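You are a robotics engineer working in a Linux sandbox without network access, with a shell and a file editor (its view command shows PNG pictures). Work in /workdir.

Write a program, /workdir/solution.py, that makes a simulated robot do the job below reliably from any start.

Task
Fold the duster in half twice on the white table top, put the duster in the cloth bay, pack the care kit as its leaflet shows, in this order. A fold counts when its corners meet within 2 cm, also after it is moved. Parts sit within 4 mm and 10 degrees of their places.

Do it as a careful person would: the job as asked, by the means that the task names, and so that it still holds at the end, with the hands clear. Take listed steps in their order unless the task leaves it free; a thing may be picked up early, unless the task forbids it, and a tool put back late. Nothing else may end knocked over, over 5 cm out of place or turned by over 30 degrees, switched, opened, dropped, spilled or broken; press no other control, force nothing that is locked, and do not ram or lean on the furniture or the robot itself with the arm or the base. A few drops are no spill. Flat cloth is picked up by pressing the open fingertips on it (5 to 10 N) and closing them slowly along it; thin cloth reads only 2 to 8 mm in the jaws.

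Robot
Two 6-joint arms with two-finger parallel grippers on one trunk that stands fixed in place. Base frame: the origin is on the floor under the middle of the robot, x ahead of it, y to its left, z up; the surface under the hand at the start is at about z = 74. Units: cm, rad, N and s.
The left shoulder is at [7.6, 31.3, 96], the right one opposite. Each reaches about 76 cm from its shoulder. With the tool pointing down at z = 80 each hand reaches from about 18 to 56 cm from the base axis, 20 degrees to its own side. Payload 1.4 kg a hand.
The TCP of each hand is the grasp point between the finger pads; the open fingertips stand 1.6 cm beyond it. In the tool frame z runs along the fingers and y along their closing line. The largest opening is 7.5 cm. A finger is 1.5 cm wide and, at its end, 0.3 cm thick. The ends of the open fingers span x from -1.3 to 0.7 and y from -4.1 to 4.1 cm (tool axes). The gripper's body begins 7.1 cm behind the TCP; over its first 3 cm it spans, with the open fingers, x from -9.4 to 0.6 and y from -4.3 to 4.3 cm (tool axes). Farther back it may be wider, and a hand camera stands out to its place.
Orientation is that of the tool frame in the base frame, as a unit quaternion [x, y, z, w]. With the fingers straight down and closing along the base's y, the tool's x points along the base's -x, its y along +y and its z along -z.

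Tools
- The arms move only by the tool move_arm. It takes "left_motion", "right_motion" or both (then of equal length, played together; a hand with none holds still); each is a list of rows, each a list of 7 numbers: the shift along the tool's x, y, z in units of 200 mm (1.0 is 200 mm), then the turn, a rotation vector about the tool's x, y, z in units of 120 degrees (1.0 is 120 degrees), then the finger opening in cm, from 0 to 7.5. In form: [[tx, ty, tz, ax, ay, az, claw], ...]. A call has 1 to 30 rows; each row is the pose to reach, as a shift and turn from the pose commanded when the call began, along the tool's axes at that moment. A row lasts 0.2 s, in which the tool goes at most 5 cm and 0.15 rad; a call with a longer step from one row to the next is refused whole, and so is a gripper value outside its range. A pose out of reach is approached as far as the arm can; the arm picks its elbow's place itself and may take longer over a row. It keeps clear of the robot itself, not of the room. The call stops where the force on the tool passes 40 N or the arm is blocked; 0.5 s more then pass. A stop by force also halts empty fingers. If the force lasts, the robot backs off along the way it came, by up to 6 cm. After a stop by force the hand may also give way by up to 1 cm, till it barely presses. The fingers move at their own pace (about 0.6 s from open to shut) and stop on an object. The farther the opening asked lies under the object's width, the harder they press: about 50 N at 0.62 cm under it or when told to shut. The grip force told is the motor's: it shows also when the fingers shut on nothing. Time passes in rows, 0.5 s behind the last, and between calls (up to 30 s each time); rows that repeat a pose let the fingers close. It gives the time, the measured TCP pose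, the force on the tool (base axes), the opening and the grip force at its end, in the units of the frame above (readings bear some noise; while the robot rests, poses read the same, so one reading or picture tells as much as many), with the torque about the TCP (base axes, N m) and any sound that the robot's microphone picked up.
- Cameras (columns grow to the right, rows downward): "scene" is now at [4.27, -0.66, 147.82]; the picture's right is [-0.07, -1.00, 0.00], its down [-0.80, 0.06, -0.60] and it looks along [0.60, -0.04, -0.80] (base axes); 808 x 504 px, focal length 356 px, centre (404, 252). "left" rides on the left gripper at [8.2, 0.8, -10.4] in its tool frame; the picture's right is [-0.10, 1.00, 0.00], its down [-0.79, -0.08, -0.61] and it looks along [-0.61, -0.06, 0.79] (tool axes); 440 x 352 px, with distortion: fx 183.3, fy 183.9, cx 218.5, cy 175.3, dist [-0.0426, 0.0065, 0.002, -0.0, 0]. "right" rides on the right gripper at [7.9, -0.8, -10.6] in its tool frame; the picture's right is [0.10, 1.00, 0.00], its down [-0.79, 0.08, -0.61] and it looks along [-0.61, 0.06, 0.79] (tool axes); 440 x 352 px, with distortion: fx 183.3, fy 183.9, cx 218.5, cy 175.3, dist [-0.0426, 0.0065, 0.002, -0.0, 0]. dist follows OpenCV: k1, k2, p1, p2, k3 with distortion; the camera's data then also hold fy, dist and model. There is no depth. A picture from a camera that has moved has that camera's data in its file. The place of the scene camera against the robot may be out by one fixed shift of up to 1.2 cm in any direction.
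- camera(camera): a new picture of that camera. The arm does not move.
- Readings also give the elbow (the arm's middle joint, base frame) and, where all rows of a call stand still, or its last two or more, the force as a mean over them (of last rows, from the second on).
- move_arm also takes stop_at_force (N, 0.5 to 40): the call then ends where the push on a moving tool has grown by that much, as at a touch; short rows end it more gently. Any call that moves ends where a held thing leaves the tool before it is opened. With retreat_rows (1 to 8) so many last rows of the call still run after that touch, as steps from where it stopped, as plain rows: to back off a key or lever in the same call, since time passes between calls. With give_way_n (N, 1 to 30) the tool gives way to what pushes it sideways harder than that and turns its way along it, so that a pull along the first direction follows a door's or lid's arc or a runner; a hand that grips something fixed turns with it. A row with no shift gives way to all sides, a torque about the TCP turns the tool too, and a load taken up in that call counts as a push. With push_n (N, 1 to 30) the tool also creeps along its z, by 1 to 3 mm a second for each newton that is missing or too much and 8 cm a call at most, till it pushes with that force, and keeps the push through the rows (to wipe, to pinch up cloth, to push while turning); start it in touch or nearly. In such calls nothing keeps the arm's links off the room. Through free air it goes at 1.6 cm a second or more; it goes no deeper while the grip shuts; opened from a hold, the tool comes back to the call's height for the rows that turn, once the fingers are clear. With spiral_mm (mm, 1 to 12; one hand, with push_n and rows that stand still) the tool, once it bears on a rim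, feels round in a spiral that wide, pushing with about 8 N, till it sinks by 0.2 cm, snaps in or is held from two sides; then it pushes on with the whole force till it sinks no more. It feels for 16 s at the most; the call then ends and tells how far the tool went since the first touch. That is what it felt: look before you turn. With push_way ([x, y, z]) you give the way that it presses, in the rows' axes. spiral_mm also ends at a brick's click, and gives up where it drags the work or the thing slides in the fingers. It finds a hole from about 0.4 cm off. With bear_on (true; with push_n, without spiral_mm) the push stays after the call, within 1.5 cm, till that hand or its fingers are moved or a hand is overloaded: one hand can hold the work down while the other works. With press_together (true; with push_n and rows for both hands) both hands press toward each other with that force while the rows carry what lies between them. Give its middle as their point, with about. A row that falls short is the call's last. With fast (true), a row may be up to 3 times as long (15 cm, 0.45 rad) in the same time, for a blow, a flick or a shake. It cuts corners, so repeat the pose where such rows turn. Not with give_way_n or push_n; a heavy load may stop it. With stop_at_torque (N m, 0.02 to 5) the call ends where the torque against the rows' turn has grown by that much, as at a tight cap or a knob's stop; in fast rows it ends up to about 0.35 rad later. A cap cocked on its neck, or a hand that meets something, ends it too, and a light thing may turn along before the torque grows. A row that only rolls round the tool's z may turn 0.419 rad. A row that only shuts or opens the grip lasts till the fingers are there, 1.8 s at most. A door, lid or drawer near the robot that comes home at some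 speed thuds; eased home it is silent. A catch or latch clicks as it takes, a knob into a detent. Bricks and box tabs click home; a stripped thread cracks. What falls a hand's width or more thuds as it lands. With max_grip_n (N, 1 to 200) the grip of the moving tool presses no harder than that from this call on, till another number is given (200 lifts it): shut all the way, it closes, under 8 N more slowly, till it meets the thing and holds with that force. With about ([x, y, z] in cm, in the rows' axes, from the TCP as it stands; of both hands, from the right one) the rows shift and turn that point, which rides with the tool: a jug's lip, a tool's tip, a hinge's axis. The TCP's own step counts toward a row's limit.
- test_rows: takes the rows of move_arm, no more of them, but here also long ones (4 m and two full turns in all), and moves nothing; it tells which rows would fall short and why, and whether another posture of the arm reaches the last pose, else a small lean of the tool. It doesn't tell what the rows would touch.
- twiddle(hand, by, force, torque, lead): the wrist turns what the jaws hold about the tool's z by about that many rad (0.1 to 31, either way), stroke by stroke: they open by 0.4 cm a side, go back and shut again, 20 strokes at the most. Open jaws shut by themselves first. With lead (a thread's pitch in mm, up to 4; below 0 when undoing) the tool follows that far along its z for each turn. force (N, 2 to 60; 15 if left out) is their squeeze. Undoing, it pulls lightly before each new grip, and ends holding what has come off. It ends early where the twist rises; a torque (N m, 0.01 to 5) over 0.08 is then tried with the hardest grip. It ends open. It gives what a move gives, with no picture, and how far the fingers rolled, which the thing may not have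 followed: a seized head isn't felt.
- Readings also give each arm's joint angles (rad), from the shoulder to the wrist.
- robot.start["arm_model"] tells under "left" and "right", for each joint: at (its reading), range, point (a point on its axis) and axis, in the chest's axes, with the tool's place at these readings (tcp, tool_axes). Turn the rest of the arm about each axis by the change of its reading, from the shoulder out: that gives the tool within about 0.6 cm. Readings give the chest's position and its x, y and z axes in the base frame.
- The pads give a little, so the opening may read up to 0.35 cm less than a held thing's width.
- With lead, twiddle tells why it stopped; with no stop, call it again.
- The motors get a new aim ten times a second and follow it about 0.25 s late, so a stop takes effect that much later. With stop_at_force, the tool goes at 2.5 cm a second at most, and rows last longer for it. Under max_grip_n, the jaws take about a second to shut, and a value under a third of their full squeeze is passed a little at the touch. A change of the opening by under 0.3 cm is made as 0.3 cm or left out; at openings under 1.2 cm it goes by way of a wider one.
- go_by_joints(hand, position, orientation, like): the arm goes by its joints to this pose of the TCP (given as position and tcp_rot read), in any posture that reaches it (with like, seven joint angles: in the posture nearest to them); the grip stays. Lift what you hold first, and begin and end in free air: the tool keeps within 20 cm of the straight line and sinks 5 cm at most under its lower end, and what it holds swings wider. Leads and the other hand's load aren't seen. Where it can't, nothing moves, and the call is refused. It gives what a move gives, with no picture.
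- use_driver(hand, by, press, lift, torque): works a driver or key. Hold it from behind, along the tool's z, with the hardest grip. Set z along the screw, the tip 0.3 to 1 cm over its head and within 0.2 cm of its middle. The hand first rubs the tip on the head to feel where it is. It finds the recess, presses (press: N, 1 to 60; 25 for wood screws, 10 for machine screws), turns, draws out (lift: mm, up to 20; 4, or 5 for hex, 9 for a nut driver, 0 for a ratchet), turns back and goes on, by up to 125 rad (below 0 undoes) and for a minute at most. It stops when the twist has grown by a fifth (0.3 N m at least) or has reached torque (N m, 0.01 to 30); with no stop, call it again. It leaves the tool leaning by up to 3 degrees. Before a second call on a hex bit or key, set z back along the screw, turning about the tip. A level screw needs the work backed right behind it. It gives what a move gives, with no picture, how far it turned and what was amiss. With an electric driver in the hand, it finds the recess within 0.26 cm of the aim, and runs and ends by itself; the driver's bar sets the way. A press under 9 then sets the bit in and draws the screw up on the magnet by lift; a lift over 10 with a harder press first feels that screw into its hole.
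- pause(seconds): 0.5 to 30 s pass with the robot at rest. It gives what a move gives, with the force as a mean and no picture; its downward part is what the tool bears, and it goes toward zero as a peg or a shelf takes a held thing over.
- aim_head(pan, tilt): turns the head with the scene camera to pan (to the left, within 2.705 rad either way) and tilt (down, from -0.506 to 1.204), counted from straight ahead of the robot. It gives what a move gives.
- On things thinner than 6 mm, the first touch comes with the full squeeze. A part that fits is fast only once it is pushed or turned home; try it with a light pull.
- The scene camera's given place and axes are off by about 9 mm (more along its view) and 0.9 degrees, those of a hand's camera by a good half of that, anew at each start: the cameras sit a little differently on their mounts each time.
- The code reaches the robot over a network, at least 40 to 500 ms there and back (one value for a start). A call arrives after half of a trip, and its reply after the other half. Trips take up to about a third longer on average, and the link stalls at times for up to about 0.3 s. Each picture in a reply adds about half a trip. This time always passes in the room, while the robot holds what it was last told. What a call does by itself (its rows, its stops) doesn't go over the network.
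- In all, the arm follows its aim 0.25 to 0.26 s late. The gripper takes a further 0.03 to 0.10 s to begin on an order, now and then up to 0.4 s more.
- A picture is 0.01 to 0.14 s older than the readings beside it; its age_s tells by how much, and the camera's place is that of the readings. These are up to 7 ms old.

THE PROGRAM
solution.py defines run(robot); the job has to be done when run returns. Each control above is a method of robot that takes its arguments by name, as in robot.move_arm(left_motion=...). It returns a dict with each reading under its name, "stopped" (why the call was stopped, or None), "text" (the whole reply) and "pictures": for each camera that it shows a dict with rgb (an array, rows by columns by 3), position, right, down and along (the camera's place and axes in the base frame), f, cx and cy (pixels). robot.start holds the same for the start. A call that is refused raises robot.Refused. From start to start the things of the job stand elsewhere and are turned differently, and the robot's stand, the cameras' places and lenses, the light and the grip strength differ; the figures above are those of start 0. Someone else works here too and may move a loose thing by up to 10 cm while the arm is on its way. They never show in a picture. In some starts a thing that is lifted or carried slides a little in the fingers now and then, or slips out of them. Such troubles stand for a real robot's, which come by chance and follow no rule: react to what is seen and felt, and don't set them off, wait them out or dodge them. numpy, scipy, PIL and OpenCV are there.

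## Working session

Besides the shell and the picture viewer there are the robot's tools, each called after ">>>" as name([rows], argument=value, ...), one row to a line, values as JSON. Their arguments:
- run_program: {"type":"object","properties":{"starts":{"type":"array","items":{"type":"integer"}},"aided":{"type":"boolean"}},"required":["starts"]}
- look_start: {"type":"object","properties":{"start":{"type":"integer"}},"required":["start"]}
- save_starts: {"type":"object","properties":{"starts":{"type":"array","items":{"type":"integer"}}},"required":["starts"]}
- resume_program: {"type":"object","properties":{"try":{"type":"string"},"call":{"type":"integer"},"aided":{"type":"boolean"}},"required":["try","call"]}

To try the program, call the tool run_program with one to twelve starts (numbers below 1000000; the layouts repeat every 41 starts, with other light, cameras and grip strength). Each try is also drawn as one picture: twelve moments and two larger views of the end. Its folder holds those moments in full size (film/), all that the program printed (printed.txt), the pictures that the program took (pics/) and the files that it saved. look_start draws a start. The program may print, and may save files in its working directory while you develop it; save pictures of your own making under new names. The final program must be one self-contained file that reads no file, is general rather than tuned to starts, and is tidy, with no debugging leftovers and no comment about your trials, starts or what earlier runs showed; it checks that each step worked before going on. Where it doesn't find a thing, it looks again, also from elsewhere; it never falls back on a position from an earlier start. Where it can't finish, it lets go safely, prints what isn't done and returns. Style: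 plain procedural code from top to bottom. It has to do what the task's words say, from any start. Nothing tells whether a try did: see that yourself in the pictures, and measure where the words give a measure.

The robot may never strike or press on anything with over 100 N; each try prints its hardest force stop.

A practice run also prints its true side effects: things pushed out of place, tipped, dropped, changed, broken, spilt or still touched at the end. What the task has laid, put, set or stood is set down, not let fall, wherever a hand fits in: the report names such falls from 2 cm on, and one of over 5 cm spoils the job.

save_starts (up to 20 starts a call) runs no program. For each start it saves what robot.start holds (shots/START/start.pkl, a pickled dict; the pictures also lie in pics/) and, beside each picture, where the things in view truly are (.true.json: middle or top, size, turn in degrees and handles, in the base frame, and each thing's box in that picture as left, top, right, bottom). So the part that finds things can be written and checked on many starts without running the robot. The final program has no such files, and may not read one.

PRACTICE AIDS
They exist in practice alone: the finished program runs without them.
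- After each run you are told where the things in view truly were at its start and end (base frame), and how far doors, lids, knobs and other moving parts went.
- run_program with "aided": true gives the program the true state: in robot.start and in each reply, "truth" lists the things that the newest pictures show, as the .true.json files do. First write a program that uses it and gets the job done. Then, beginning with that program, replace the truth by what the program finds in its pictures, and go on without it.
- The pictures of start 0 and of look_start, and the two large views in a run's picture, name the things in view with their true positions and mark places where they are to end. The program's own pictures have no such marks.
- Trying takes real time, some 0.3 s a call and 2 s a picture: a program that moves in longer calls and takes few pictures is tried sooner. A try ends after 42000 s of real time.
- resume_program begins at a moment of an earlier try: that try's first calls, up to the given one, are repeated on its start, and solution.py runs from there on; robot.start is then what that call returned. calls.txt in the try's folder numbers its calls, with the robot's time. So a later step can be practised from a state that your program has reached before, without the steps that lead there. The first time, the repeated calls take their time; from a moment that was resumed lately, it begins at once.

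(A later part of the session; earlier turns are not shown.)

```bash
cd /workdir/dev; cat e_cloth.py | head -520
```

```text
# ---------------------------------------------------------------- seeing the duster

CLOTH = 28.8
CLOTH_Z = TABLE_Z + 0.15
SPACING = 0.25


def cloth_mask(view, pale=False):
    """Which pixels show the orange duster. Seen at a flat angle it is pale; against the caddy's card it must not be."""
    view = leaving_out(view, [placed(PARTS[name]["edges"][0], pose) for name, pose in S["parts"].items()])
    caddy = np.vstack([placed(CADDY["edges"][0] * [1, 1, up], S["caddy"]) for up in (0, 1)])
    off_caddy = leaving_out(view, [caddy])["free"] > 0
    red, yellow, _ = np.moveaxis(cv2.GaussianBlur(view["tones"], (0, 0), 0.6), -1, 0)
    core = (red > 0.26) & (red < 0.72) & (yellow > np.where(off_caddy, 0.3 if pale else 0.52, 0.6))
    core = cv2.dilate(cv2.morphologyEx(np.uint8(core), cv2.MORPH_OPEN, np.ones((2, 2))), np.ones((5, 5)))
    return core * (red + yellow > np.where(off_caddy, 0.45 if pale else 0.55, 0.9)) * view["free"]


def cloth_outline(view, middle, reach, z=CLOTH_Z):
    """The duster's outline on the level z within reach of middle, anticlockwise in even steps; or None."""
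    steps = np.arange(-reach, reach, 0.125)
    places = np.stack(np.broadcast_arrays(middle[0] + steps, middle[1] + steps[:, None], z), -1)
    on_table = (np.abs(places[..., :2] - S["table"]) < TABLE_HALF + 2).all(-1)
    covered = sample(np.float32(cloth_mask(view)), project(view, places), 0) * on_table
    contours = cv2.findContours(np.uint8(cv2.GaussianBlur(covered, (0, 0), 1.0) > 0.45), cv2.RETR_EXTERNAL,
                                cv2.CHAIN_APPROX_NONE)[0]
    largest = max(contours, key=cv2.contourArea, default=None)
    if largest is None or cv2.contourArea(largest) < 12 * 64:
        return None
    points = places[largest[:, 0, 1], largest[:, 0, 0], :2]
    points = points if cv2.contourArea(largest, oriented=True) > 0 else points[::-1]
    points = sum(np.roll(points, shift, 0) for shift in (-1, 0, 1)) / 3
    way = np.append(0, np.cumsum(np.linalg.norm(np.diff(points, axis=0), axis=1)))
    return np.stack([np.interp(np.arange(0, way[-1], SPACING), way, column) for column in points.T], 1)


def area_of(outline):
    return cv2.contourArea(np.float32(outline))


def see_cloth(tag=""):
    """The duster's outline from the head; if it does not show there, from the hands that are free."""
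    view = look("scene")
    outline = cloth_outline(view, S["zone"] + [14, 0], 45)
    top(tag, view, outline)  # DEV
    for hand in SIDE:
        if outline is None and not any(map(has_cloth, SIDE)):
            views = overviews(at(S["zone"] + [8, 20 * SIDE[hand]], TABLE_Z), hand)
            outlines = [cloth_outline(view, S["zone"] + [14, 0], 45) for view in views]
            outline = max((one for one in outlines if one is not None), key=area_of, default=None)
    if outline is None:
        raise Failed("the duster is not to be found")
    return outline


def line_of(points):
    """The line through these points: a point on it, its direction, and their mean distance from it."""
    _, sizes, axes = np.linalg.svd(points - points.mean(0), full_matrices=False)
    return points.mean(0), axes[0] * np.sign(axes[0] @ (points[-1] - points[0])), sizes[1] / math.sqrt(len(points))


def leg_of(outline, corner, way, first, last):
    """The outline between two distances from a corner, anticlockwise (way 1) or clockwise."""
    return outline[(corner["index"] + int(way) * np.arange(round(first / SPACING), round(last / SPACING))) % len(outline)]


def corner_at(outline, index, first, last):
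    """The corner at this point of the outline, judged by its legs between two distances from there: its tip, the way
    into the cloth, and a flaw below 1 if it is square. Legs that begin farther off pass over a dog-ear."""
    corner = {"index": index, "tip": outline[index], "legs": last}
    (a, along_a, rough_a), (b, along_b, rough_b) = (line_of(leg_of(outline, corner, way, first, last)) for way in (1, -1))
    angle = wrap(angle_of(along_b) - angle_of(along_a))
    corner["inward"] = heading(angle_of(along_a) + angle % (2 * math.pi) / 2)
    if not 0.6 < angle < 2.5:
        return dict(corner, flaw=9.0)
    crossing = a + along_a * np.linalg.solve(np.column_stack([along_a, -along_b]), b - a)[0]
    blunt = max(0.0, norm(crossing - corner["tip"]) - first + 0.55)
    flaw = norm([(angle - math.pi / 2) / 0.5, max(rough_a, rough_b) / 0.25, blunt / 0.9, 0.6 * (first > 1)])
    return dict(corner, tip=corner["tip"] + (crossing - corner["tip"]) * (flaw < 1) * (1.0 if first > 1 else 0.5), flaw=flaw)


def corners_of(outline):
    """The corners at all points where the outline sticks out."""
    ahead, behind = np.roll(outline, -8, 0) - outline, outline - np.roll(outline, 8, 0)
    bend = np.arctan2(behind[:, 0] * ahead[:, 1] - behind[:, 1] * ahead[:, 0], (ahead * behind).sum(1))
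    sharpest = np.max([np.roll(bend, shift) for shift in range(-7, 8)], 0)
    return [min(corner_at(outline, i, 0.75, 4.75), corner_at(outline, i, 2.75, 7.0), key=lambda corner: corner["flaw"])
            for i in np.nonzero((bend == sharpest) & (bend > 0.6))[0]]


def corner_in(view, corner, reach, z=CLOTH_Z):
    """Fits a right angle to the duster in a close picture, within reach of this corner. Gives it, or None."""
    legs = corner.get("legs", 4.75)
    steps = np.arange(-reach - legs - 1.5, reach + legs + 1.5, 0.1)
    pixels = project(view, np.stack(np.broadcast_arrays(corner["tip"][0] + steps, corner["tip"][1] + steps[:, None], z), -1))
    free = sample(view["free"], pixels, 0)
    inside = cv2.GaussianBlur((2 * sample(np.float32(cloth_mask(view, True)), pixels, 0) - 1) * free, (0, 0), 2.0)
    shifts, best = grid((-reach, -reach), (reach, reach), 0.1), (0.55, None)
    lengths, depths = np.repeat(np.linspace(0.18, 0.95, 13) * legs, 6), np.tile(np.linspace(-0.75, 0.75, 6), 13)
    for turn in np.linspace(-8, 8, 13) / legs ** 2:
        a, b = (heading(angle_of(corner["inward"]) + turn + side * math.pi / 4) for side in (1, -1))
        probes = np.vstack([np.outer(lengths, a) + np.outer(depths, b), np.outer(lengths, b) + np.outer(depths, a)])
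        scores = (sample(inside, (shifts[:, None] + probes - steps[0]) / 0.1) * np.tile(np.sign(depths), 2)).mean(1)
        scores -= 0.02 * np.linalg.norm(shifts, axis=1) + 0.05 * abs(turn)
        if scores.max() > best[0]:
            shift = shifts[scores.argmax()]
            blunt = sample(inside, (shift + np.array([[0.45, 0.45], [0.8, 0.4], [0.4, 0.8]]) @ [a, b] - steps[0]) / 0.1).mean() < 0
            best = (scores.max(), dict(corner, tip=corner["tip"] + shift, inward=unit(a + b), blunt=blunt))
    found = best[1] or corner  # DEV
    keep(view, view["name"] + "_corner", [at(found["tip"] + 3 * k * heading(angle_of(found["inward"]) + s * math.pi / 4), z) for k in (0, 1) for s in (1, -1)])  # DEV
    print("corner", view["name"], "%.2f" % best[0], corner["tip"], found["tip"] - corner["tip"], "%.2f" % wrap(angle_of(found["inward"]) - angle_of(corner["inward"])), near_corner(found["tip"]), "BLUNT" * int(found.get("blunt", 0)))  # DEV
    return best[1]


def rectangle_of(outline):
    """The rectangle round an outline: its middle, its long side's heading (ahead or to the right), length and width."""
    middle, sizes, angle = cv2.minAreaRect(np.float32(outline))
    angle = wrap(math.radians(angle + 90 * (sizes[1] > sizes[0])) + math.pi / 4, math.pi) - math.pi / 4
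    return np.array(middle), angle, max(sizes), min(sizes)


def openness(outline):
    return area_of(outline) / CLOTH ** 2


# ---------------------------------------------------------------- holding the duster

# A scoop has one fingertip on the table this far outside an edge and the other on the cloth this far inside.
OUTSIDE, DEPTH = 1.2, 4.0
# The hands face each other over the edge that they hold, this far in from the corners of one layer, or of several.
INSET, SAFE_INSET = 1.4, 2.1
# Held by a hem, the duster hangs this long. One layer reads less than TWO_LAYERS between the fingers.
HANGS, TWO_LAYERS = 25.8, 0.26
# Laying an end down, the fingers trail by this angle and stop this far short of its place.
TRAIL, HELD = 0.65, 2.6
# The hands keep an edge taut by drawing this much apart.
TAUT = 0.6


class LostHold(Exception):
    """The duster is not in the fingers as it should be."""


def has_cloth(hand):
    return S["grip"][hand] < 0.5 and gap(hand) > max(0.07, S["grip"][hand] + 0.03)


def tip_of(hand):
    return placed(TIP, S["pose"][hand])


def between_hands():
    return (tip_of("left") - tip_of("right"))[:2]


def holding(hand, spot, height, R, towards=None):
    """The pose with the fingertips at this height over spot, leaning outwards as far as the reach needs."""
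    tip = at(spot, S["felt table"][hand] + height)
    axis = at(left_of(heading(bearing(hand, spot)) if towards is None else towards), 0)
    for lean in np.arange(0, 1.2, 0.025):
        leant = rot(-lean * axis) @ R
        if margin(hand, tip - leant @ TIP, leant, slice(1, 4)) > 0.1:
            break
    return tip - leant @ TIP, leant


def pitch_for(span):
    """How far two hands that face each other lean apart, with their fingertips this far from each other."""
    return max(0.22, 1.12 - 0.045 * span)


def facing(end, ahead, span, stations):
    """The ways of both hands, facing each other across a line that runs ahead to end, through stations: how far
    short of that end, how high, and how much the fingers trail."""
    along = left_of(ahead)
    return {hand: [holding(hand, end + side * span / 2 * along - short * ahead, height,
                           rot(at(along * sum(trail), 0)) @ tool(angle_of(-side * along), pitch_for(span)), ahead)
                   for short, height, *trail in stations] for hand, side in SIDE.items()}


def abreast(stations, span):
    """The same over the zone, through stations (how far from its near end, how high)."""
    return facing(S["zone"], heading(0), span, [(-x, height) for x, height in stations])


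def in_caddy_frame(spots):
    return (spots - S["caddy"][0][:2]) @ S["caddy"][1][:2, :2]


def level_at(spot):
    """How high over the table the duster rests at this spot."""
    x, y = in_caddy_frame(spot)
    if abs(x) > CADDY_HALF[0] or abs(y) > CADDY_HALF[1]:
        return 0.0
    return FLOOR_Z if x > BAY_X - BAY_HALF else FOAM_Z


def cloth_obstacles():
    """What a hand has to keep off when it reaches for the duster, which may lie on the caddy or in its bay."""
    things = obstacles(("duster", "caddy", "bay"))
    pieces = [(-11, 0, 6.35, 11, FOAM_Z - 0.6)] + [(BAY_X + 10.8 * x, 10.8 * y, 0.5 + 10.5 * abs(y), 0.5 + 10.5 * abs(x), RIM_Z)
                                                   for x, y in ((1, 0), (-1, 0), (0, 1), (0, -1))]
    for k, (x, y, half_x, half_y, height) in enumerate(pieces):
        things[k] = (chain(S["caddy"], (np.array([x, y, 0]), np.eye(3))), np.array([half_x, half_y, height]), False)
    return things


def pinching(hand, spot, yaws, pitch):
    """The first pose with both fingertips on spot, closing across one of yaws and clear of everything; or None."""
    things = cloth_obstacles()
    for yaw in yaws:
        for lean in sorted(pitch + np.arange(-0.7, 0.6, 0.1), key=lambda lean: abs(lean - pitch - 0.01)):
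            R = tool(yaw, lean)
            pose = (at(spot, TABLE_Z + level_at(spot) + 0.7 * abs(math.sin(lean))) - R @ TIP, R)
            if -0.55 < lean < 0.75 and min(margin(hand, *raised(pose, up)) for up in (0, 5)) > 0.08 and \
                    clearance(placed(hand_points(5.5), raised(pose, 0.3)), things) > 0.6 and has_room(hand, pose):
                return pose
    return None


def hold_at(hand, spot, yaws, pitch, corner=None, inward=(0.0, 0.0)):
    """A plan for a pinch, or None if the hand cannot get there. The hand's camera will aim it by the corner, and the
    finger on the inward side will keep its place."""
    pose = pinching(hand, spot, yaws, pitch)
    return pose and {"pose": pose, "spot": spot, "yaws": np.array(yaws), "pitch": pitch, "corner": corner,
                     "inward": np.array(inward)}


def corner_hold(hand, corner, way, pitch, inset, top_only):
    """The plan for scooping up the edge that leaves a corner anticlockwise (way 1) or clockwise; or only its top layer."""
    along, inward = (heading(angle_of(corner["inward"]) + turn * way) for turn in (-math.pi / 4, math.pi / 4))
    spot = corner["tip"] + along * inset + inward * (3.1 if top_only else (DEPTH - OUTSIDE) / 2)
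    return hold_at(hand, spot, angle_of(along) + np.array([0, 0.25, -0.25]), pitch, corner, inward * (not top_only))


def fit_together(holds):
    """Whether both hands can take their holds, and the poses a little higher, without meeting each other."""
    if not all(holds.values()):
        return False
    poses = {hand: holds[hand]["pose"] for hand in SIDE}
    clouds = [placed(hand_points(5.5), pose) for pose in poses.values()]
    nearer = 0.5 * unit(poses["right"][0] - poses["left"][0]) - [0, 1.2, 0]
    ways = {hand: [(poses[hand][0] + nearer * side * inward + UP * up, poses[hand][1])
                   for inward, up in ((-6, 14), (1, 14), (1, 9), (1, 5), (1, 0.5))] for hand, side in SIDE.items()}
    return cKDTree(clouds[0]).query(clouds[1])[0].min() > 2.5 and accepted(ways)


def approach(goals):
    """Takes the empty hands over everything to these poses; one after the other if they meet on the way."""
    ways = {hand: way_over(hand, goal) for hand, goal in goals.items()}
    if not travel({hand: way[:1] * (max(map(len, ways.values())) - len(way)) + way for hand, way in ways.items()}):
        withdraw([hand for hand in SIDE if not has_cloth(hand)])
        if not all(go_over(hand, goal) for hand, goal in sorted(goals.items(), key=lambda pair: -pair[1][0][0])):
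            raise LostHold


def press(frames, force, **options):
    """Runs the rows with the fingertips pressed on what lies under them."""
    down = np.mean([R.T @ -UP for _, R, _ in frames[0].values()], 0)
    return play(frames, push_n=force, push_way=[float(v) for v in unit(down)], **options)


def give_of(hand, pose):
    """How far a pressed arm gives: outwards, and along its fingers."""
    return 0.018 * (pose[0] - BASE[hand])[:2] + 1.3 * pose[1][:2, 2]


def bear_evenly(poses, opening, force):
    """Presses the open fingertips down at these poses and rolls the hands till both tips bear alike."""
    shifts = {hand: -give_of(hand, pose) for hand, pose in poses.items()}
    turns = {hand: at(0.025 * left_of(heading(bearing(hand, p))), 0) for hand, (p, R) in poses.items()}
    gains, levers = {hand: 0.02 for hand in poses}, {hand: 0.0 for hand in poses}
    for rows in (7, 3, 3, 3, 3, 3):
        press([{hand: (S["aim"][hand][0] + at(shifts[hand] * share, -0.04 * (k + 1)),
                       rot(turns[hand] * share) @ S["aim"][hand][1], opening) for hand in poses}
               for k, share in enumerate(np.linspace(0, 1, rows) if rows > 3 else np.ones(rows))], force)
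        bearing_well = []
        for hand, pose in poses.items():
            axis = unit(np.cross(pose[1][:, 1], UP))
            twist, load = axis @ S["last"][hand + "_wrist_torque"], S["last"][hand + "_ft_force"][2]
            lever = np.clip(100 * twist / max(load, 3.0) / (opening / 2), -1, 1)
            gains[hand] *= 0.55 if lever * levers[hand] < -0.1 else 1.0
            shifts[hand], turns[hand] = 0.5 * (placed(TIP, pose) - tip_of(hand))[:2], gains[hand] * lever * axis
            levers[hand] = lever
            bearing_well.append(abs(lever) < 0.45 and load > 0.7 * force)
            print("   bear", hand, "%.2f" % lever, load, -2 * shifts[hand])  # DEV
        if all(bearing_well):
            break
    for hand, pose in poses.items():
        S["felt table"][hand] = TABLE_Z + np.clip((tip_of(hand) - placed(TIP, pose))[2] - 0.1, -0.7, 0.7)


def closing(hand, inward, openings):
    """The hand's poses while its fingers close, the one on the inward side keeping its place."""
    p, R = S["aim"][hand]
    inner = R[:, 1] * np.sign(R[:2, 1] @ inward) / 2 * S.get("share", 1)
    return [(p + inner * (openings[0] - now) - UP * 0.04 * (k + 1), R, float(now)) for k, now in enumerate(openings)]


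def pinch(holds, opening, force):
    """Pinches up the cloth as planned and lifts it a little."""
    poses = {hand: hold["pose"] for hand, hold in holds.items()}
    if not play(rows_through([{hand: (*raised(pose, up), opening) for hand, pose in poses.items()} for up in (3.0, 1.2, 0.8)], 3.0)):
        raise LostHold
    behind = {hand: np.clip(S["aim"][hand][0] - S["pose"][hand][0], -0.8, 0.8) for hand in poses}
    play([{hand: (p + behind[hand] * [1, 1, 0.5] + UP * 0.5, R, opening) for hand, (p, R) in poses.items()}] * 2)
    bear_evenly(poses, opening, force)
    shut = S.get("shut", {"left": 0, "right": 0})
    down = {hand: tip_of(hand) - placed(TIP, pose) for hand, pose in poses.items()}  # DEV
    for _ in range(3):
        opening = min(opening, max(map(gap, poses)))
        openings = [opening] + list(np.arange(opening - 0.4, 0.5, -0.4))
        rows = [closing(hand, holds[hand]["inward"], openings + [shut[hand]] * 2) for hand in poses]
        if press([dict(zip(poses, frame)) for frame in zip(*rows)], force):
            break
    S["grip"].update({hand: shut[hand] for hand in poses})
    print("   shut", [(gap(hand), S["last"][hand + "_gripper_force"]) for hand in poses])  # DEV
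    got = {hand: tip_of(hand) - placed(TIP, pose) for hand, pose in poses.items()}  # DEV
    play(rows_through([{hand: (*raised(S["aim"][hand], 4.0), shut[hand]) for hand in poses}] * 2, 2.0))
    resync(*poses)
    for hand in poses: print("   pinch", hand, placed(TIP, poses[hand])[:2], "down", down[hand], "got", got[hand], "gap", gap(hand), S["last"][hand + "_gripper_force"], near_corner(tip_of(hand)[:2]))  # DEV


def aimed(hand, hold, layers):
    """The same plan after a look with the hand's camera; None if the duster is no longer there, or its corner is
    not found where several layers are to be taken."""
    view, corner, spot = look(hand), hold["corner"], hold["spot"]
    z = CLOTH_Z + 0.1 * (layers - 1) + level_at(spot)
    seen = corner and corner_in(view, corner, 2.5, z)
    if seen is None:
        pixels = project(view, np.column_stack([grid(spot - 3.5, spot + 3.5, 0.5), np.full(225, z)]))
        covered = sample(np.float32(cloth_mask(view, True)), pixels, 0).sum()
        return hold if covered >= 0.15 * sample(view["free"], pixels, 0).sum() and layers == 1 else None
    turn = wrap(angle_of(seen["inward"]) - angle_of(corner["inward"]))
    R = rot([0, 0, turn])[:2, :2]
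    return hold_at(hand, seen["tip"] + R @ (spot - corner["tip"]), hold["yaws"] + turn, hold["pitch"], seen, R @ hold["inward"])


def hovering(hold):
    """The pose over a hold from which the hand's camera also sees its corner."""
    p, R = hold["pose"]
    return p + at(0.3 * (hold["corner"]["tip"] - hold["spot"]) if hold["corner"] else (0, 0), 5.0), R


def take_up(holds, opening=DEPTH + OUTSIDE, force=6, layers=1):
    """The hands go to their holds and pinch up the duster; one that gets nothing tries again. Gives the holds taken."""
    S["grip"].update({hand: opening for hand in holds})
    approach({hand: hovering(hold) for hand, hold in holds.items()})
    hands = list(holds)
    for _ in range(3):
        holds = dict(holds, **{hand: aimed(hand, holds[hand], layers) for hand in hands})
        if not all(holds.values()):
            break
        pinch({hand: holds[hand] for hand in hands}, opening, force)
        hands = [hand for hand in holds if not has_cloth(hand)]
        if not hands:
            return holds
        opening += 0.6 * (layers == 1)
        play([{hand: (*hovering(holds[hand]), opening) for hand in hands}] * 3)
    raise LostHold


def carry_cloth(ways, step=3.0):
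    """Takes the hands that hold the duster along their ways. After a stop they go on if they still hold it."""
    frames = rows_through(frames_along(ways, step))
    for _ in range(4):
        if play(frames) or not all(map(has_cloth, ways)):
            break
        nearest = np.argmin([sum(norm(frame[hand][0] - S["pose"][hand][0]) for hand in ways) for frame in frames])
        frames = frames[min(nearest + 2, len(frames) - 1):]
    if not all(has_cloth(hand) and norm(way[-1][0] - S["pose"][hand][0]) < 8 for hand, way in ways.items()):
        raise LostHold


def let_go(*hands, wide=3.0):
    """Opens the fingers close over the table and lifts them off the cloth."""
    play([{hand: (*raised(S["aim"][hand], 0.05 * k), wide * min(k, 5) / 5) for hand in hands} for k in range(1, 7)])
    travel({hand: [raised(S["aim"][hand], 7.0)] for hand in hands}, step=2.5)


def withdraw(hands=tuple(SIDE)):
    """Takes the hands up and apart, then out of the head's view."""
    ways = {}
    for hand in hands:
        p, R = S["aim"][hand]
        if abs(p[1]) < 40:
            away = p + [max(0.0, 28 - p[0]), 8 * SIDE[hand], 7 * (p[2] < 92)]
            ways[hand] = [(away, wrist_pose(hand, away, wrist_angles(hand, p, R)))]
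    if ways:
        travel(ways)
    park(*hands)


def trailing_way(hand):
    """A way that lifts the duster off the table and draws it across the zone, so that its farthest corner trails."""
    side, here = SIDE[hand], tip_of(hand)[:2]
    first, last = S["zone"] + [7, -16 * side], S["zone"] + [12, 18 * side]
    way = [(here, 8 + 2 * level_at(here)), (0.6 * here + 0.4 * (S["zone"] + [12, 0]), 28), (first + [2, 6 * side], 39), (first, 39),
           (0.9 * first + 0.1 * last, 34), (0.1 * first + 0.9 * last, 4), (last, 2)]
    return [holding(hand, spot, height, tool(-0.7 * side, 0.3)) for spot, height in way]


def lay_aside():
    """After a mishap: lays down in the zone what a hand still holds, and takes the hands away."""
    resync(*SIDE)
    holders = [hand for hand in SIDE if has_cloth(hand)]
    high = any(tip_of(hand)[2] > TABLE_Z + 8 for hand in holders)
    if len(holders) == 2 and high:
        travel(abreast([(2, 20), (20, 2)], max(11.0, norm(between_hands()) - 1)))
    empty = [hand for hand in SIDE if hand not in holders]
    S["grip"].update({hand: 3.0 for hand in empty})
    withdraw(empty)
    if len(holders) == 1 and high:
        travel({holders[0]: trailing_way(holders[0])})
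    if holders:
        travel({hand: [raised(S["aim"][hand], min(0.0, TABLE_Z + level_at(tip_of(hand)[:2]) + 2 - tip_of(hand)[2]))]
                for hand in holders})
        let_go(*holders)
    withdraw()


# ---------------------------------------------------------------- spreading the duster

def hanging_stations(x):
    """Stations that lift the duster from where the hands hold it till it hangs free at x."""
    here = (tip_of("left") + tip_of("right"))[0] / 2 - S["zone"][0]
    return [(0.85 * here + 0.15 * x, 13), (0.4 * here + 0.6 * x, 25), (x, HANGS + 4)]


def lay_out(span, length=None):
    """Lifts the duster by both hands and lays it down going away from the robot, so that its lower end trails.
    If it is not known how it hangs, the hands first draw it taut."""
    first = 21.0 - S["zone"][0] if length else -4.0
    carry_cloth(abreast(hanging_stations(first), span))
    while span - norm(between_hands()) < 1.2 and span < 40 and not length:
        span += 2.5
        carry_cloth(abreast([(first, HANGS + 4)], span))
    if not length:
        span = norm(between_hands())
        length = HANGS - 6 * (span > 31)
    print("taut at", round(norm(between_hands()), 1), gap("left"), gap("right"), tr())  # DEV
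    # The lower end first only grazes the table, so that it trails and does not tuck under.
    carry_cloth(abreast([(first, length + 0.8)] * 4 + [(5, length - 0.9), (9, length - 3), (length + 3, 2.2)], span), 2.0)
    let_go("left", "right")
    S["trailing"] = S["zone"]


def edge_holds(corners, inset, top_only, way=1):
    """The plans for both hands at the corners of an edge that faces the robot (way 1) or away from it."""
    pitch = pitch_for(norm(corners["left"]["tip"] - corners["right"]["tip"]) - 2 * inset)
    return {hand: corner_hold(hand, corner, way * SIDE[hand], pitch, inset, top_only) for hand, corner in corners.items()}


def by_edge(outline, corners):
    """Hangs the duster by the corners of an edge. If that is a whole hem, it is folded in half; else laid out."""
    top_only = openness(outline) < 0.6
    holds = edge_holds(corners, SAFE_INSET if top_only else INSET, top_only)
    if not fit_together(holds):
        return False
    top("edge", pts=[hold["spot"] for hold in holds.values()], outline=outline); print("EDGE", top_only)  # DEV
    if not top_only and norm(corners["left"]["tip"] - corners["right"]["tip"]) > 27.6: mark("edge%d" % _N[0])  # DEV
    seen = [hold["corner"] for hold in take_up(holds).values()]
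    length = norm(seen[0]["tip"] - seen[1]["tip"])
    whole = not top_only and length > CLOTH - 0.6 and not any(corner.get("blunt", True) for corner in seen)
    whole = whole or S.get("lenient") and length > 27.5  # DEV
    span = norm(between_hands())
    print("   edge %.2f span %.2f" % (length, span), whole, gap("left"), gap("right"))  # DEV
    if not (whole and max(map(gap, SIDE)) < TWO_LAYERS and first_fold(span + TAUT)):
        lay_out(span, HANGS - top_only)
    return True


def turn_out(near, far, holds, mirrored):
    """The near hand takes a corner, the other one the edge beside it. They hang the duster and lay it out sideways,
    so that the corner's other edge comes to face the robot."""
    take_up(holds)
    side, span = SIDE[near], np.clip(norm(between_hands()), 17.0, 19.5)
    across, out = heading(-0.44 * side), heading(1.13 * side)
    inner = np.array([max(30.0, S["zone"][0] + 3), max(-10.0, S["table"][1] - 7) if near == "left" else 10.0])
    start, way = (inner - out * 2, out) if mirrored else (inner + out * (HANGS + 3), -out)

    def ways(stations):
        return {near: [holding(near, spot, height, tool(angle_of(across), 0.3)) for spot, height in stations],
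                far: [holding(far, spot + span * across, max(height, 3.5), tool(bearing(far, spot + span * across)))
                      for spot, height in stations]}

    carry_cloth({hand: [raised(S["aim"][hand], 8.0)] for hand in SIDE})
    carry_cloth(ways([(start + 8 * way + [2, 0], HANGS + 6), (start, HANGS + 6)]))
    stations = ((0, HANGS + 1.5), (2, HANGS - 1), (HANGS + 1, 3.5), (HANGS + 4, 0.8))
    carry_cloth(ways([(start + way * gone, height) for gone, height in stations]))
    let_go(*SIDE, wide=5.0)
    S["trailing"] = start


def by_corner(outline, corner, way):
    """Takes a square corner and the straight edge that leaves it this way round."""
    leg = leg_of(outline, corner, way, 0, 26)
    near, far = sorted(SIDE, key=lambda hand: SIDE[hand] * (leg[81] - corner["tip"])[1])
    at_corner = corner_hold(near, corner, way, 0.3, SAFE_INSET, openness(outline) < 0.6)
    for k in (81, 89, 73, 95) if at_corner else ():
        spot = leg[k] + 3.0 * way * left_of(unit(leg[k + 8] - leg[k - 8]))
        holds = {near: at_corner, far: hold_at(far, spot, bearing(far, spot) + np.array([0, 0.5, -0.5, 1, -1]), 0.0)}
        if fit_together(holds):
            top("turn", pts=[hold["spot"] for hold in holds.values()], outline=outline); print("TURN", near, way)  # DEV
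            turn_out(near, far, holds, way != SIDE[near])
            return True
    return False


def end_hold(hand, end, other):
    """The plan for pinching a point that sticks out, facing the other hand."""
    along = other - end["tip"]
    inward = unit(end["inward"] + 0.3 * unit(along))
    return hold_at(hand, end["tip"] + 2.7 * inward, [angle_of(inward + weight * unit(along)) for weight in (0.5, 2, 9)],
                   pitch_for(norm(along) - 4))


def by_ends(outline, left, right):
```

```bash
cd /workdir/dev; cat e_cloth.py | sed -n '520,1000p'
```

```text
def by_ends(outline, left, right):
    """Takes two points that stick out and lays the duster out between them."""
    holds = {"left": end_hold("left", left, right["tip"]), "right": end_hold("right", right, left["tip"])}
    if not fit_together(holds):
        return False
    top("ends", pts=[hold["spot"] for hold in holds.values()], outline=outline); print("ENDS")  # DEV
    take_up(holds)
    lay_out(max(norm(between_hands()) - 1, 15.0))
    return True


def by_point(outline, edge, inward):
    """One hand takes the top layer near the border and draws the duster across the zone. The other one takes the
    corner that trails, and both lay it out."""
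    for hand in sorted(SIDE, key=lambda hand: norm(edge - BASE[hand][:2]) + 15 * SIDE[hand] * inward[1]):
        hold = hold_at(hand, edge + 4.2 * inward, angle_of(inward) + np.array([0, 0.5, -0.5, math.pi, 1, -1]), 0.1)
        if hold:
            break
    else:
        return False
    top("trail", pts=[hold["spot"]], outline=outline); print("TRAIL")  # DEV
    take_up({hand: hold}, 4.6)
    carry_cloth({hand: trailing_way(hand)}, 3.5)
    other, held = other_hand(hand), tip_of(hand)[:2]
    tail = max(corners_of(see_cloth("tail")), key=lambda end: norm(end["tip"] - held), default=None)
    hold = tail and norm(tail["tip"] - held) > 18 and end_hold(other, tail, held)
    if hold and gap(hand) < 0.45:
        take_up({other: hold})
        lay_out(max(norm(between_hands()) - 1, 15.0))
    else:
        let_go(hand)
        S["trailing"] = tail["tip"] if tail else S["zone"]
    return True


def ways_to_spread(outline):
    """What the duster might be taken by: (merit, the step, its arguments)."""
    corners, middle, is_open, found = corners_of(outline), outline.mean(0), openness(outline) > 0.33, []
    for first in corners:
        from_tail, flaw = norm(first["tip"] - S["trailing"]), min(first["flaw"], 1.5)
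        found.append((8 + 25 * (not is_open) + 0.5 * norm(first["tip"] - middle) - 0.2 * from_tail - 2 * flaw, by_point,
                      (first["tip"], unit(first["inward"] + unit(middle - first["tip"])))))
        for way in (1, -1):
            rough = line_of(leg_of(outline, first, way, 1, 21))[2]
            if flaw < 1 and rough < 0.55 and is_open:
                found.append((39 - 8 * flaw - 0.3 * from_tail - 10 * rough, by_corner, (first, way)))
        for second in corners:
            between, along = first["tip"] - second["tip"], (second["index"] - first["index"]) % len(outline) * SPACING
            length, flaws = norm(between), (flaw, min(second["flaw"], 1.5))
            if unit(between)[1] > 0.5 and length > 17:
                found.append((min(length, 28) - 4 * sum(flaws) - 0.3 * (first["tip"] + second["tip"] - 2 * middle)[0],
                              by_ends, (first, second)))
                if max(flaws) < 1.1 and 24.5 < length < CLOTH + 1.2 and 21 < along < length + 1.5 and openness(outline) > 0.45:
                    merit = 65 if length > CLOTH - 1.2 else 40
                    found.append((merit - sum(flaws), by_edge, ({"left": first, "right": second},)))
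    for k in range(0, len(outline), 16):
        found.append((0.0, by_point, (outline[k - 4], left_of(unit(outline[k] - outline[k - 8])))))
    return found


def spread_more(outline, chance):
    """Makes the most promising step towards a duster that hangs by one hem; chance varies the choice."""
    def rank(way):
        return chance * S["dice"].normal() - way[0] + 15 * (way[1] is not by_corner and way[1].__name__ == S["last step"])

    for _, step, arguments in sorted(ways_to_spread(outline), key=rank):
        if step(outline, *arguments):
            S["last step"] = step.__name__
            return
    raise Failed("the duster lies out of reach")


# ---------------------------------------------------------------- folding

# How far short of the far end, and how high, the hands pass as they lay half of the duster down and turn back over it.
FOLDING = [(10.5, 20), (15, 17.3), (18.3, 14.5), (16, 11), (13, 9.2), (9.5, 6.3, 0.3 * TRAIL)]


def end_corners(end, outward, width):
    """By hand, the corners of an end of this width as they should be."""
    along = left_of(outward) * np.sign(outward[0])
    return {hand: {"tip": end + side * width / 2 * along, "inward": unit(-outward - side * along)} for hand, side in SIDE.items()}


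def far_corners(end, width, z):
    """By hand, the corners of the end that lies on the table, as the hands' cameras show them."""
    return {hand: corner_in(look(hand), corner, 4.0, z) for hand, corner in end_corners(end, heading(0), width).items()}


def slip_off(way, *hands):
    """Lets go of what was laid down going this way: the upper fingers open, then the lower ones slide out."""
    start, frames = {hand: S["aim"][hand] for hand in hands}, []
    steps = [(opening, 0, 0) for opening in (0.7, 1.4, 2.0, 2.0)] + [(2.0, ahead, 0) for ahead in np.arange(0.7, 5.0, 0.7)]
    for opening, ahead, up in steps + [(2.0, 5.3, 1.0), (2.0, 5.3, 3.5)]:
        frames.append({})
        for hand, (p, R) in start.items():
            tip = placed(TIP, (p, R)) + R[:, 1] * np.sign(R[:2, 1] @ -way) * opening / 2 + at(way * ahead, up)
            frames[-1][hand] = (*holding(hand, tip[:2], tip[2] - S["felt table"][hand], R), opening)
    play(frames)


def lay_on(end, ahead, span, height):
    """Lays the end that the hands hold on the far end."""
    carry_cloth(facing(end, ahead, span, [(HELD + 3.5, height + 2.3, TRAIL), (HELD + 0.8, height + 0.5, TRAIL)]
                       + [(HELD, height, TRAIL)] * 2), 1.2)
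    for hand in SIDE: watch(hand, "down"); print(S["pose"][hand][1][:, 2], "tip-end", ((tip_of(hand)[:2] - end) @ np.array([ahead, left_of(ahead)]).T), span / 2)  # DEV
    slip_off(ahead, *SIDE)


def rub(frames, force):
    """Sets the fingers down on the duster, runs the frames with them pressed on it, and lifts them."""
    S["grip"].update({hand: frames[0][hand][2] for hand in SIDE})
    approach({hand: raised(frames[0][hand], 4.0) for hand in SIDE})
    if play(rows_through([{hand: (p + UP * up, R, opening) for hand, (p, R, opening) in frames[0].items()}
                          for up in (1.5, 0.3, 0.3)], 2.0)):
        press([{hand: (p - at(give_of(hand, (p, R)), 0) * min(k / 4, 1), R, opening) for hand, (p, R, opening) in frame.items()}
               for k, frame in enumerate(frames[:1] * 5 + frames + frames[-1:] * 2)], force)
    for hand in SIDE: st(hand, "rubbed"); print("   off", tip_of(hand) - placed(TIP, frames[-1][hand]))  # DEV
    travel({hand: [raised(S["aim"][hand], 3.0)] for hand in SIDE}, 2.0)


def smooth(hand, corner, way, aside):
    """One fingertip pins the duster down short of this corner, the other one sweeps this way out over it."""
    spot = corner - 6.3 * way + aside
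    pose = pinching(hand, spot + way, [bearing(hand, spot) + wrap(angle_of(way) + math.pi / 2 - bearing(hand, spot), math.pi)], 0.1)
    if pose is None:
        return
    R = rot(at(-left_of(way) * S.get("bias", 0.06), 0)) @ pose[1]
    outwards = R[:, 1] * np.sign(R[:2, 1] @ way)
    p = at(spot, S["felt table"][hand] + 0.5) - R @ TIP
    S["grip"][hand] = 0.6
    approach({hand: raised((p, R), 3.0)})
    if play(rows_through([{hand: (p + UP * up, R, 0.6)} for up in (1.2, 0.3, 0.3)], 2.0)):
        openings = [0.6] * 5 + list(np.arange(1.0, 7.6, 0.5)) + [OPEN] * 2
        press([{hand: (p - at(give_of(hand, (p, R)), 0) * min(k / 6, 0.6) + outwards * (opening - 0.6) / 2, R, float(opening))}
               for k, opening in enumerate(openings)], 3)
        st(hand, "smoothed"); print("   pin off", tip_of(hand) - outwards * 3.45 - placed(TIP, (p, R)))  # DEV
    travel({hand: [raised(S["aim"][hand], 4.0)]}, 2.0)
    watch(hand, "smoothed"); print("SMOOTHED", way, layers(S["ahead"]) if S["folds"] == 2 else strip_err(S["ahead"]))  # DEV


def first_fold(span):
    """With a hem in the hands: hangs the duster, lays its lower half down towards the robot and the hem on its far
    end. Tells whether that end came to lie flat; if not, the hands still hold the duster."""
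    end = np.array([max(42.5, S["zone"][0] + 14.5), S["zone"][1]])
    for _ in range(3):
        carry_cloth(abreast(hanging_stations(end[0] + 8 - S["zone"][0]), span))
        carry_cloth(facing(end, heading(0), span, [(-8, HANGS + 0.8)] * 4 + [(1, HANGS - 0.9), (5, 23)] + FOLDING), 1.5)
        far = far_corners(end, CLOTH, CLOTH_Z)
        between = all(corner and not corner["blunt"] for corner in far.values()) and far["left"]["tip"] - far["right"]["tip"]
        print("FAR", between, norm(between), tr())  # DEV
        if abs(norm(between) - CLOTH - 0.15) < 1.05:
            end, ahead = (far["left"]["tip"] + far["right"]["tip"]) / 2, -left_of(unit(between))
            lay_on(end, ahead, span, 1.1)
            S["folds"] = 1
            samples1(end, ahead)  # DEV
            return True
    return False


def unfold(outline):
    """Takes the top layer of a first fold that has gone wrong and lays the duster out again."""
    middle, angle, length, width = rectangle_of(outline)
    ahead = heading(angle + math.pi / 2)
    holds = edge_holds(end_corners(middle + ahead * width / 2, ahead, length), SAFE_INSET, True, -1)
    print("UNFOLD")  # DEV
    if fit_together(holds):
        take_up(holds)
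        lay_out(CLOTH - 4.8, HANGS - 1)


def turn_strip(outline):
    """Presses both hands on the duster that is folded once and turns it on the table till it points ahead."""
    middle, first, _, _ = rectangle_of(outline)
    goal, frames = S["zone"] + [17, -1], []
    for share in np.linspace(0, 1, 20):
        angle, centre = first * (1 - share), middle + share * (goal - middle)
        frames.append({hand: (*holding(hand, centre - side * 9 * heading(angle), 0.5, rot([-0.3 * side * math.cos(angle), 0, 0])
                                       @ tool(angle + 0.455 - 0.925 * side)), 0) for hand, side in SIDE.items()})
    rub(frames, 4)


def left_behind(hand, corner):
    """Whether the hand's camera still shows cloth on the table where this corner lay."""
    view, outward = look(hand), -heading(angle_of(corner["inward"]) + SIDE[hand] * math.pi / 4)
    steps = grid((-0.5, 1.0), (1.5, 4.0), 0.5)
    spots = corner["tip"] + steps @ [outward, left_of(outward) * SIDE[hand]]
    pixels = project(view, np.column_stack([spots, np.full(len(spots), CLOTH_Z)]))
    covered = sample(np.float32(cloth_mask(view, True)), pixels, 0).sum() / (sample(view["free"], pixels, 0).sum() + 1)
    S["far"] = (corner["tip"], outward); sample_view(view, "got" + hand, heading(0)); print("BEHIND", hand, "%.2f" % covered)  # DEV
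    return covered > 0.3


def second_fold(outline):
    """Folds the strip into a square: scoops up its near end, draws the strip into reach, and lays that end on the far
    one by the hands' cameras."""
    middle, angle, length, width = rectangle_of(outline)
    holds = edge_holds(end_corners(middle - heading(angle) * length / 2, -heading(angle), width), SAFE_INSET, False)
    if not all(holds.values()):
        raise LostHold
    holds = take_up(holds, layers=2)
    span, here = norm(between_hands()) + TAUT / 2, (tip_of("left") + tip_of("right"))[:2] / 2
    carry_cloth(facing(here, heading(angle), span, [(-3.5, 6)]), 2.0)
    if any([left_behind(hand, hold["corner"]) for hand, hold in holds.items()]):
        print("SCOOP", gap("left"), gap("right"), "missed", tr())  # DEV
        carry_cloth({hand: [raised(hold["pose"], up) for up in (2.5, 0.7)] for hand, hold in holds.items()}, 1.5)
        let_go(*SIDE, wide=5.0)
        raise LostHold
    print("SCOOP", gap("left"), gap("right"), norm(between_hands()), tr())  # DEV
    end = np.array([max(43.0, S["table"][0] - 18), S["zone"][1]])
    carry_cloth(facing(here, heading(angle), span, [(-4, 13)]), 2.0)
    carry_cloth(facing(end, heading(0), span, [(7, 21)] + FOLDING), 1.5)
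    far = far_corners(end, width, CLOTH_Z + 0.2)
    print("far", far, layers(heading(0)))  # DEV
    if not all(far.values()):
        raise LostHold
    ahead = -left_of(unit(far["left"]["tip"] - far["right"]["tip"]))
    end = far["left"]["tip"] - left_of(ahead) * (span / 2 + SAFE_INSET) + 0.4 * ahead
    lay_on(end, ahead, span, 1.3)
    S["folds"], S["open corner"] = 2, angle_of(ahead) + math.pi / 4
    samples2(end, ahead, width)  # DEV
    withdraw(["right"])
    mark("laid")  # DEV
    tip = far["left"]["tip"]
    smooth("left", tip, ahead, -1.5 * left_of(ahead))
    smooth("left", tip, left_of(ahead), -1.5 * ahead)
    smooth("left", tip, heading(S["open corner"]), 0.0)


# ---------------------------------------------------------------- putting the duster in the bay

def diagonal_of(outline):
    """The middle of the folded duster, and the way from there to its open corner."""
    middle, angle, length, width = rectangle_of(outline)
    S["open corner"] += wrap(angle + math.pi / 4 - S["open corner"], math.pi / 2)
    out = heading(S["open corner"])
    return middle, out * (width + length) / math.sqrt(8)


def stow(outline):
    """Scoops up the corner where both creases meet, which holds all layers alike, and tows the duster into the bay."""
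    middle, diagonal = diagonal_of(outline)
    inward, depth = unit(diagonal), 5.0
    hold = hold_at("right", middle - diagonal + inward * (depth - OUTSIDE) / 2,
                   angle_of(inward) - math.pi / 2 + np.array([0, 0.2, -0.2, 0.4]), 0.1,
                   {"tip": middle - diagonal, "inward": inward}, inward)
    if hold is None:
        raise LostHold
    pose = take_up({"right": hold}, depth + OUTSIDE, 8, 4)["right"]["pose"]
    watch("right", "got"); print("GOT", layers(heading(S["open corner"] - math.pi / 4)))  # DEV
    here, bay = tip_of("right")[:2], placed(np.array([BAY_X, 0, 0]), S["caddy"])[:2]
    way = heading(angle_of(S["caddy"][1][:, 0]) - 0.87)
    swing = wrap(angle_of(way) - angle_of(-diagonal))
    approach = np.maximum(bay - 25 * way, [28, -math.inf])
    stations = [(here - 2 * unit(diagonal), 3, 0), (0.6 * here + 0.4 * approach, 3, 0.6), (approach, 3.5, 1)]
    stations += [(bay + way * gone, height, 1) for gone, height in ((-19, 6), (-14, 7), (-9, 6.5), (-1.5, 5.2))]
    carry_cloth({"right": [holding("right", spot, height, rot([0, 0, swing * share]) @ pose[1])
                           for spot, height, share in stations]}, 1.5)
    watch("right", "wall"); print("WALL", layers(heading(angle_of(-way) - math.pi / 4)))  # DEV
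    carry_cloth({"right": [holding("right", bay + way * gone, height, rot([0, 0, swing]) @ pose[1])
                           for gone, height in ((2, 3.2), (5.5, 1.6))]}, 1.2)
    R = S["aim"]["right"][1]
    play([{"right": (*holding("right", bay + way * (5.5 + opening / 2), 1.6, R), opening)} for opening in (0.6, 1.2, 1.8, 2.4, 3.0, 3.0)])
    travel({"right": [(S["aim"]["right"][0] - R[:, 2] * 5, R), raised(S["aim"]["right"], 8.0)]}, 2.0)
    S["folds"], S["open corner"] = 3, angle_of(-way)


def corner_view(hand, outline):
    """A close picture of the folded duster's open corner, from outside and above."""
    middle, diagonal = diagonal_of(outline)
    spot = middle + diagonal - 2.5 * unit(diagonal)
    S["grip"][hand] = OPEN
    yaw = bearing(hand, spot) + np.clip(wrap(angle_of(-diagonal) - bearing(hand, spot)), -1.85, 1.85)
    go_over(hand, holding(hand, spot, 3.0 + 4 * level_at(spot), tool(yaw, 0.0)))
    return look(hand)


def is_strip(outline):
    _, _, length, width = rectangle_of(outline)
    print("is_strip", width, length, area_of(outline) / (width * length))  # DEV
    return 13.9 < width < 15.7 and 28 < length < 31.5 and area_of(outline) > 0.9 * width * length


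def is_square(outline):
    _, _, length, width = rectangle_of(outline)
    print("is_square", width, length, area_of(outline) / (width * length))  # DEV
    return 13.5 < width and length < 16.3 and area_of(outline) > 0.84 * width * length


def is_in_bay(outline):
    return np.abs(in_caddy_frame(outline) - [BAY_X, 0]).max() < BAY_HALF + 0.6


# ---------------------------------------------------------------- the cloth's place

def choose_zone():
    """The middle of the near end of the patch of table on which the duster is spread."""
    x, y = S["table"]
    S["zone"] = np.array([max(25.0, x - 33), max(y + 1.5, -3.0)])
    S["felt table"] = {hand: TABLE_Z for hand in SIDE}


def in_zone(spots, extra=0.0):
    x, y = (spots - S["zone"]).T
    return (x < 40 + extra) & (y < 25 + extra)


def note_duster(outline):
    (x, y), sizes, angle = cv2.minAreaRect(np.float32(outline))
    S["duster"] = ((np.array([x, y, TABLE_Z]), rot([0, 0, math.radians(angle)])), np.append(sizes, 4.4) / 2, False)


def clear_zone():
    """Stands the parts that are in the duster's way farther to the left."""
    for _ in range(16):
        check_parts()
        extra = {name: 5.0 if name == "bottle" else PARTS[name]["size"][0] / 2 - 1 for name in S["parts"]}
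        names = [name for name, pose in S["parts"].items() if in_zone(pose[0][:2], extra[name])]
        names.sort(key=lambda name: (name != "bottle", norm(S["parts"][name][0][:2] - BASE["left"][:2])))
        if not any(shift_part("left", name, S["zone"] + [8, 40], lambda spots: ~in_zone(spots, extra[name] + 1.5))
                   for name in names):
            print("zone left with", names)  # DEV
            break
        park("left")
```

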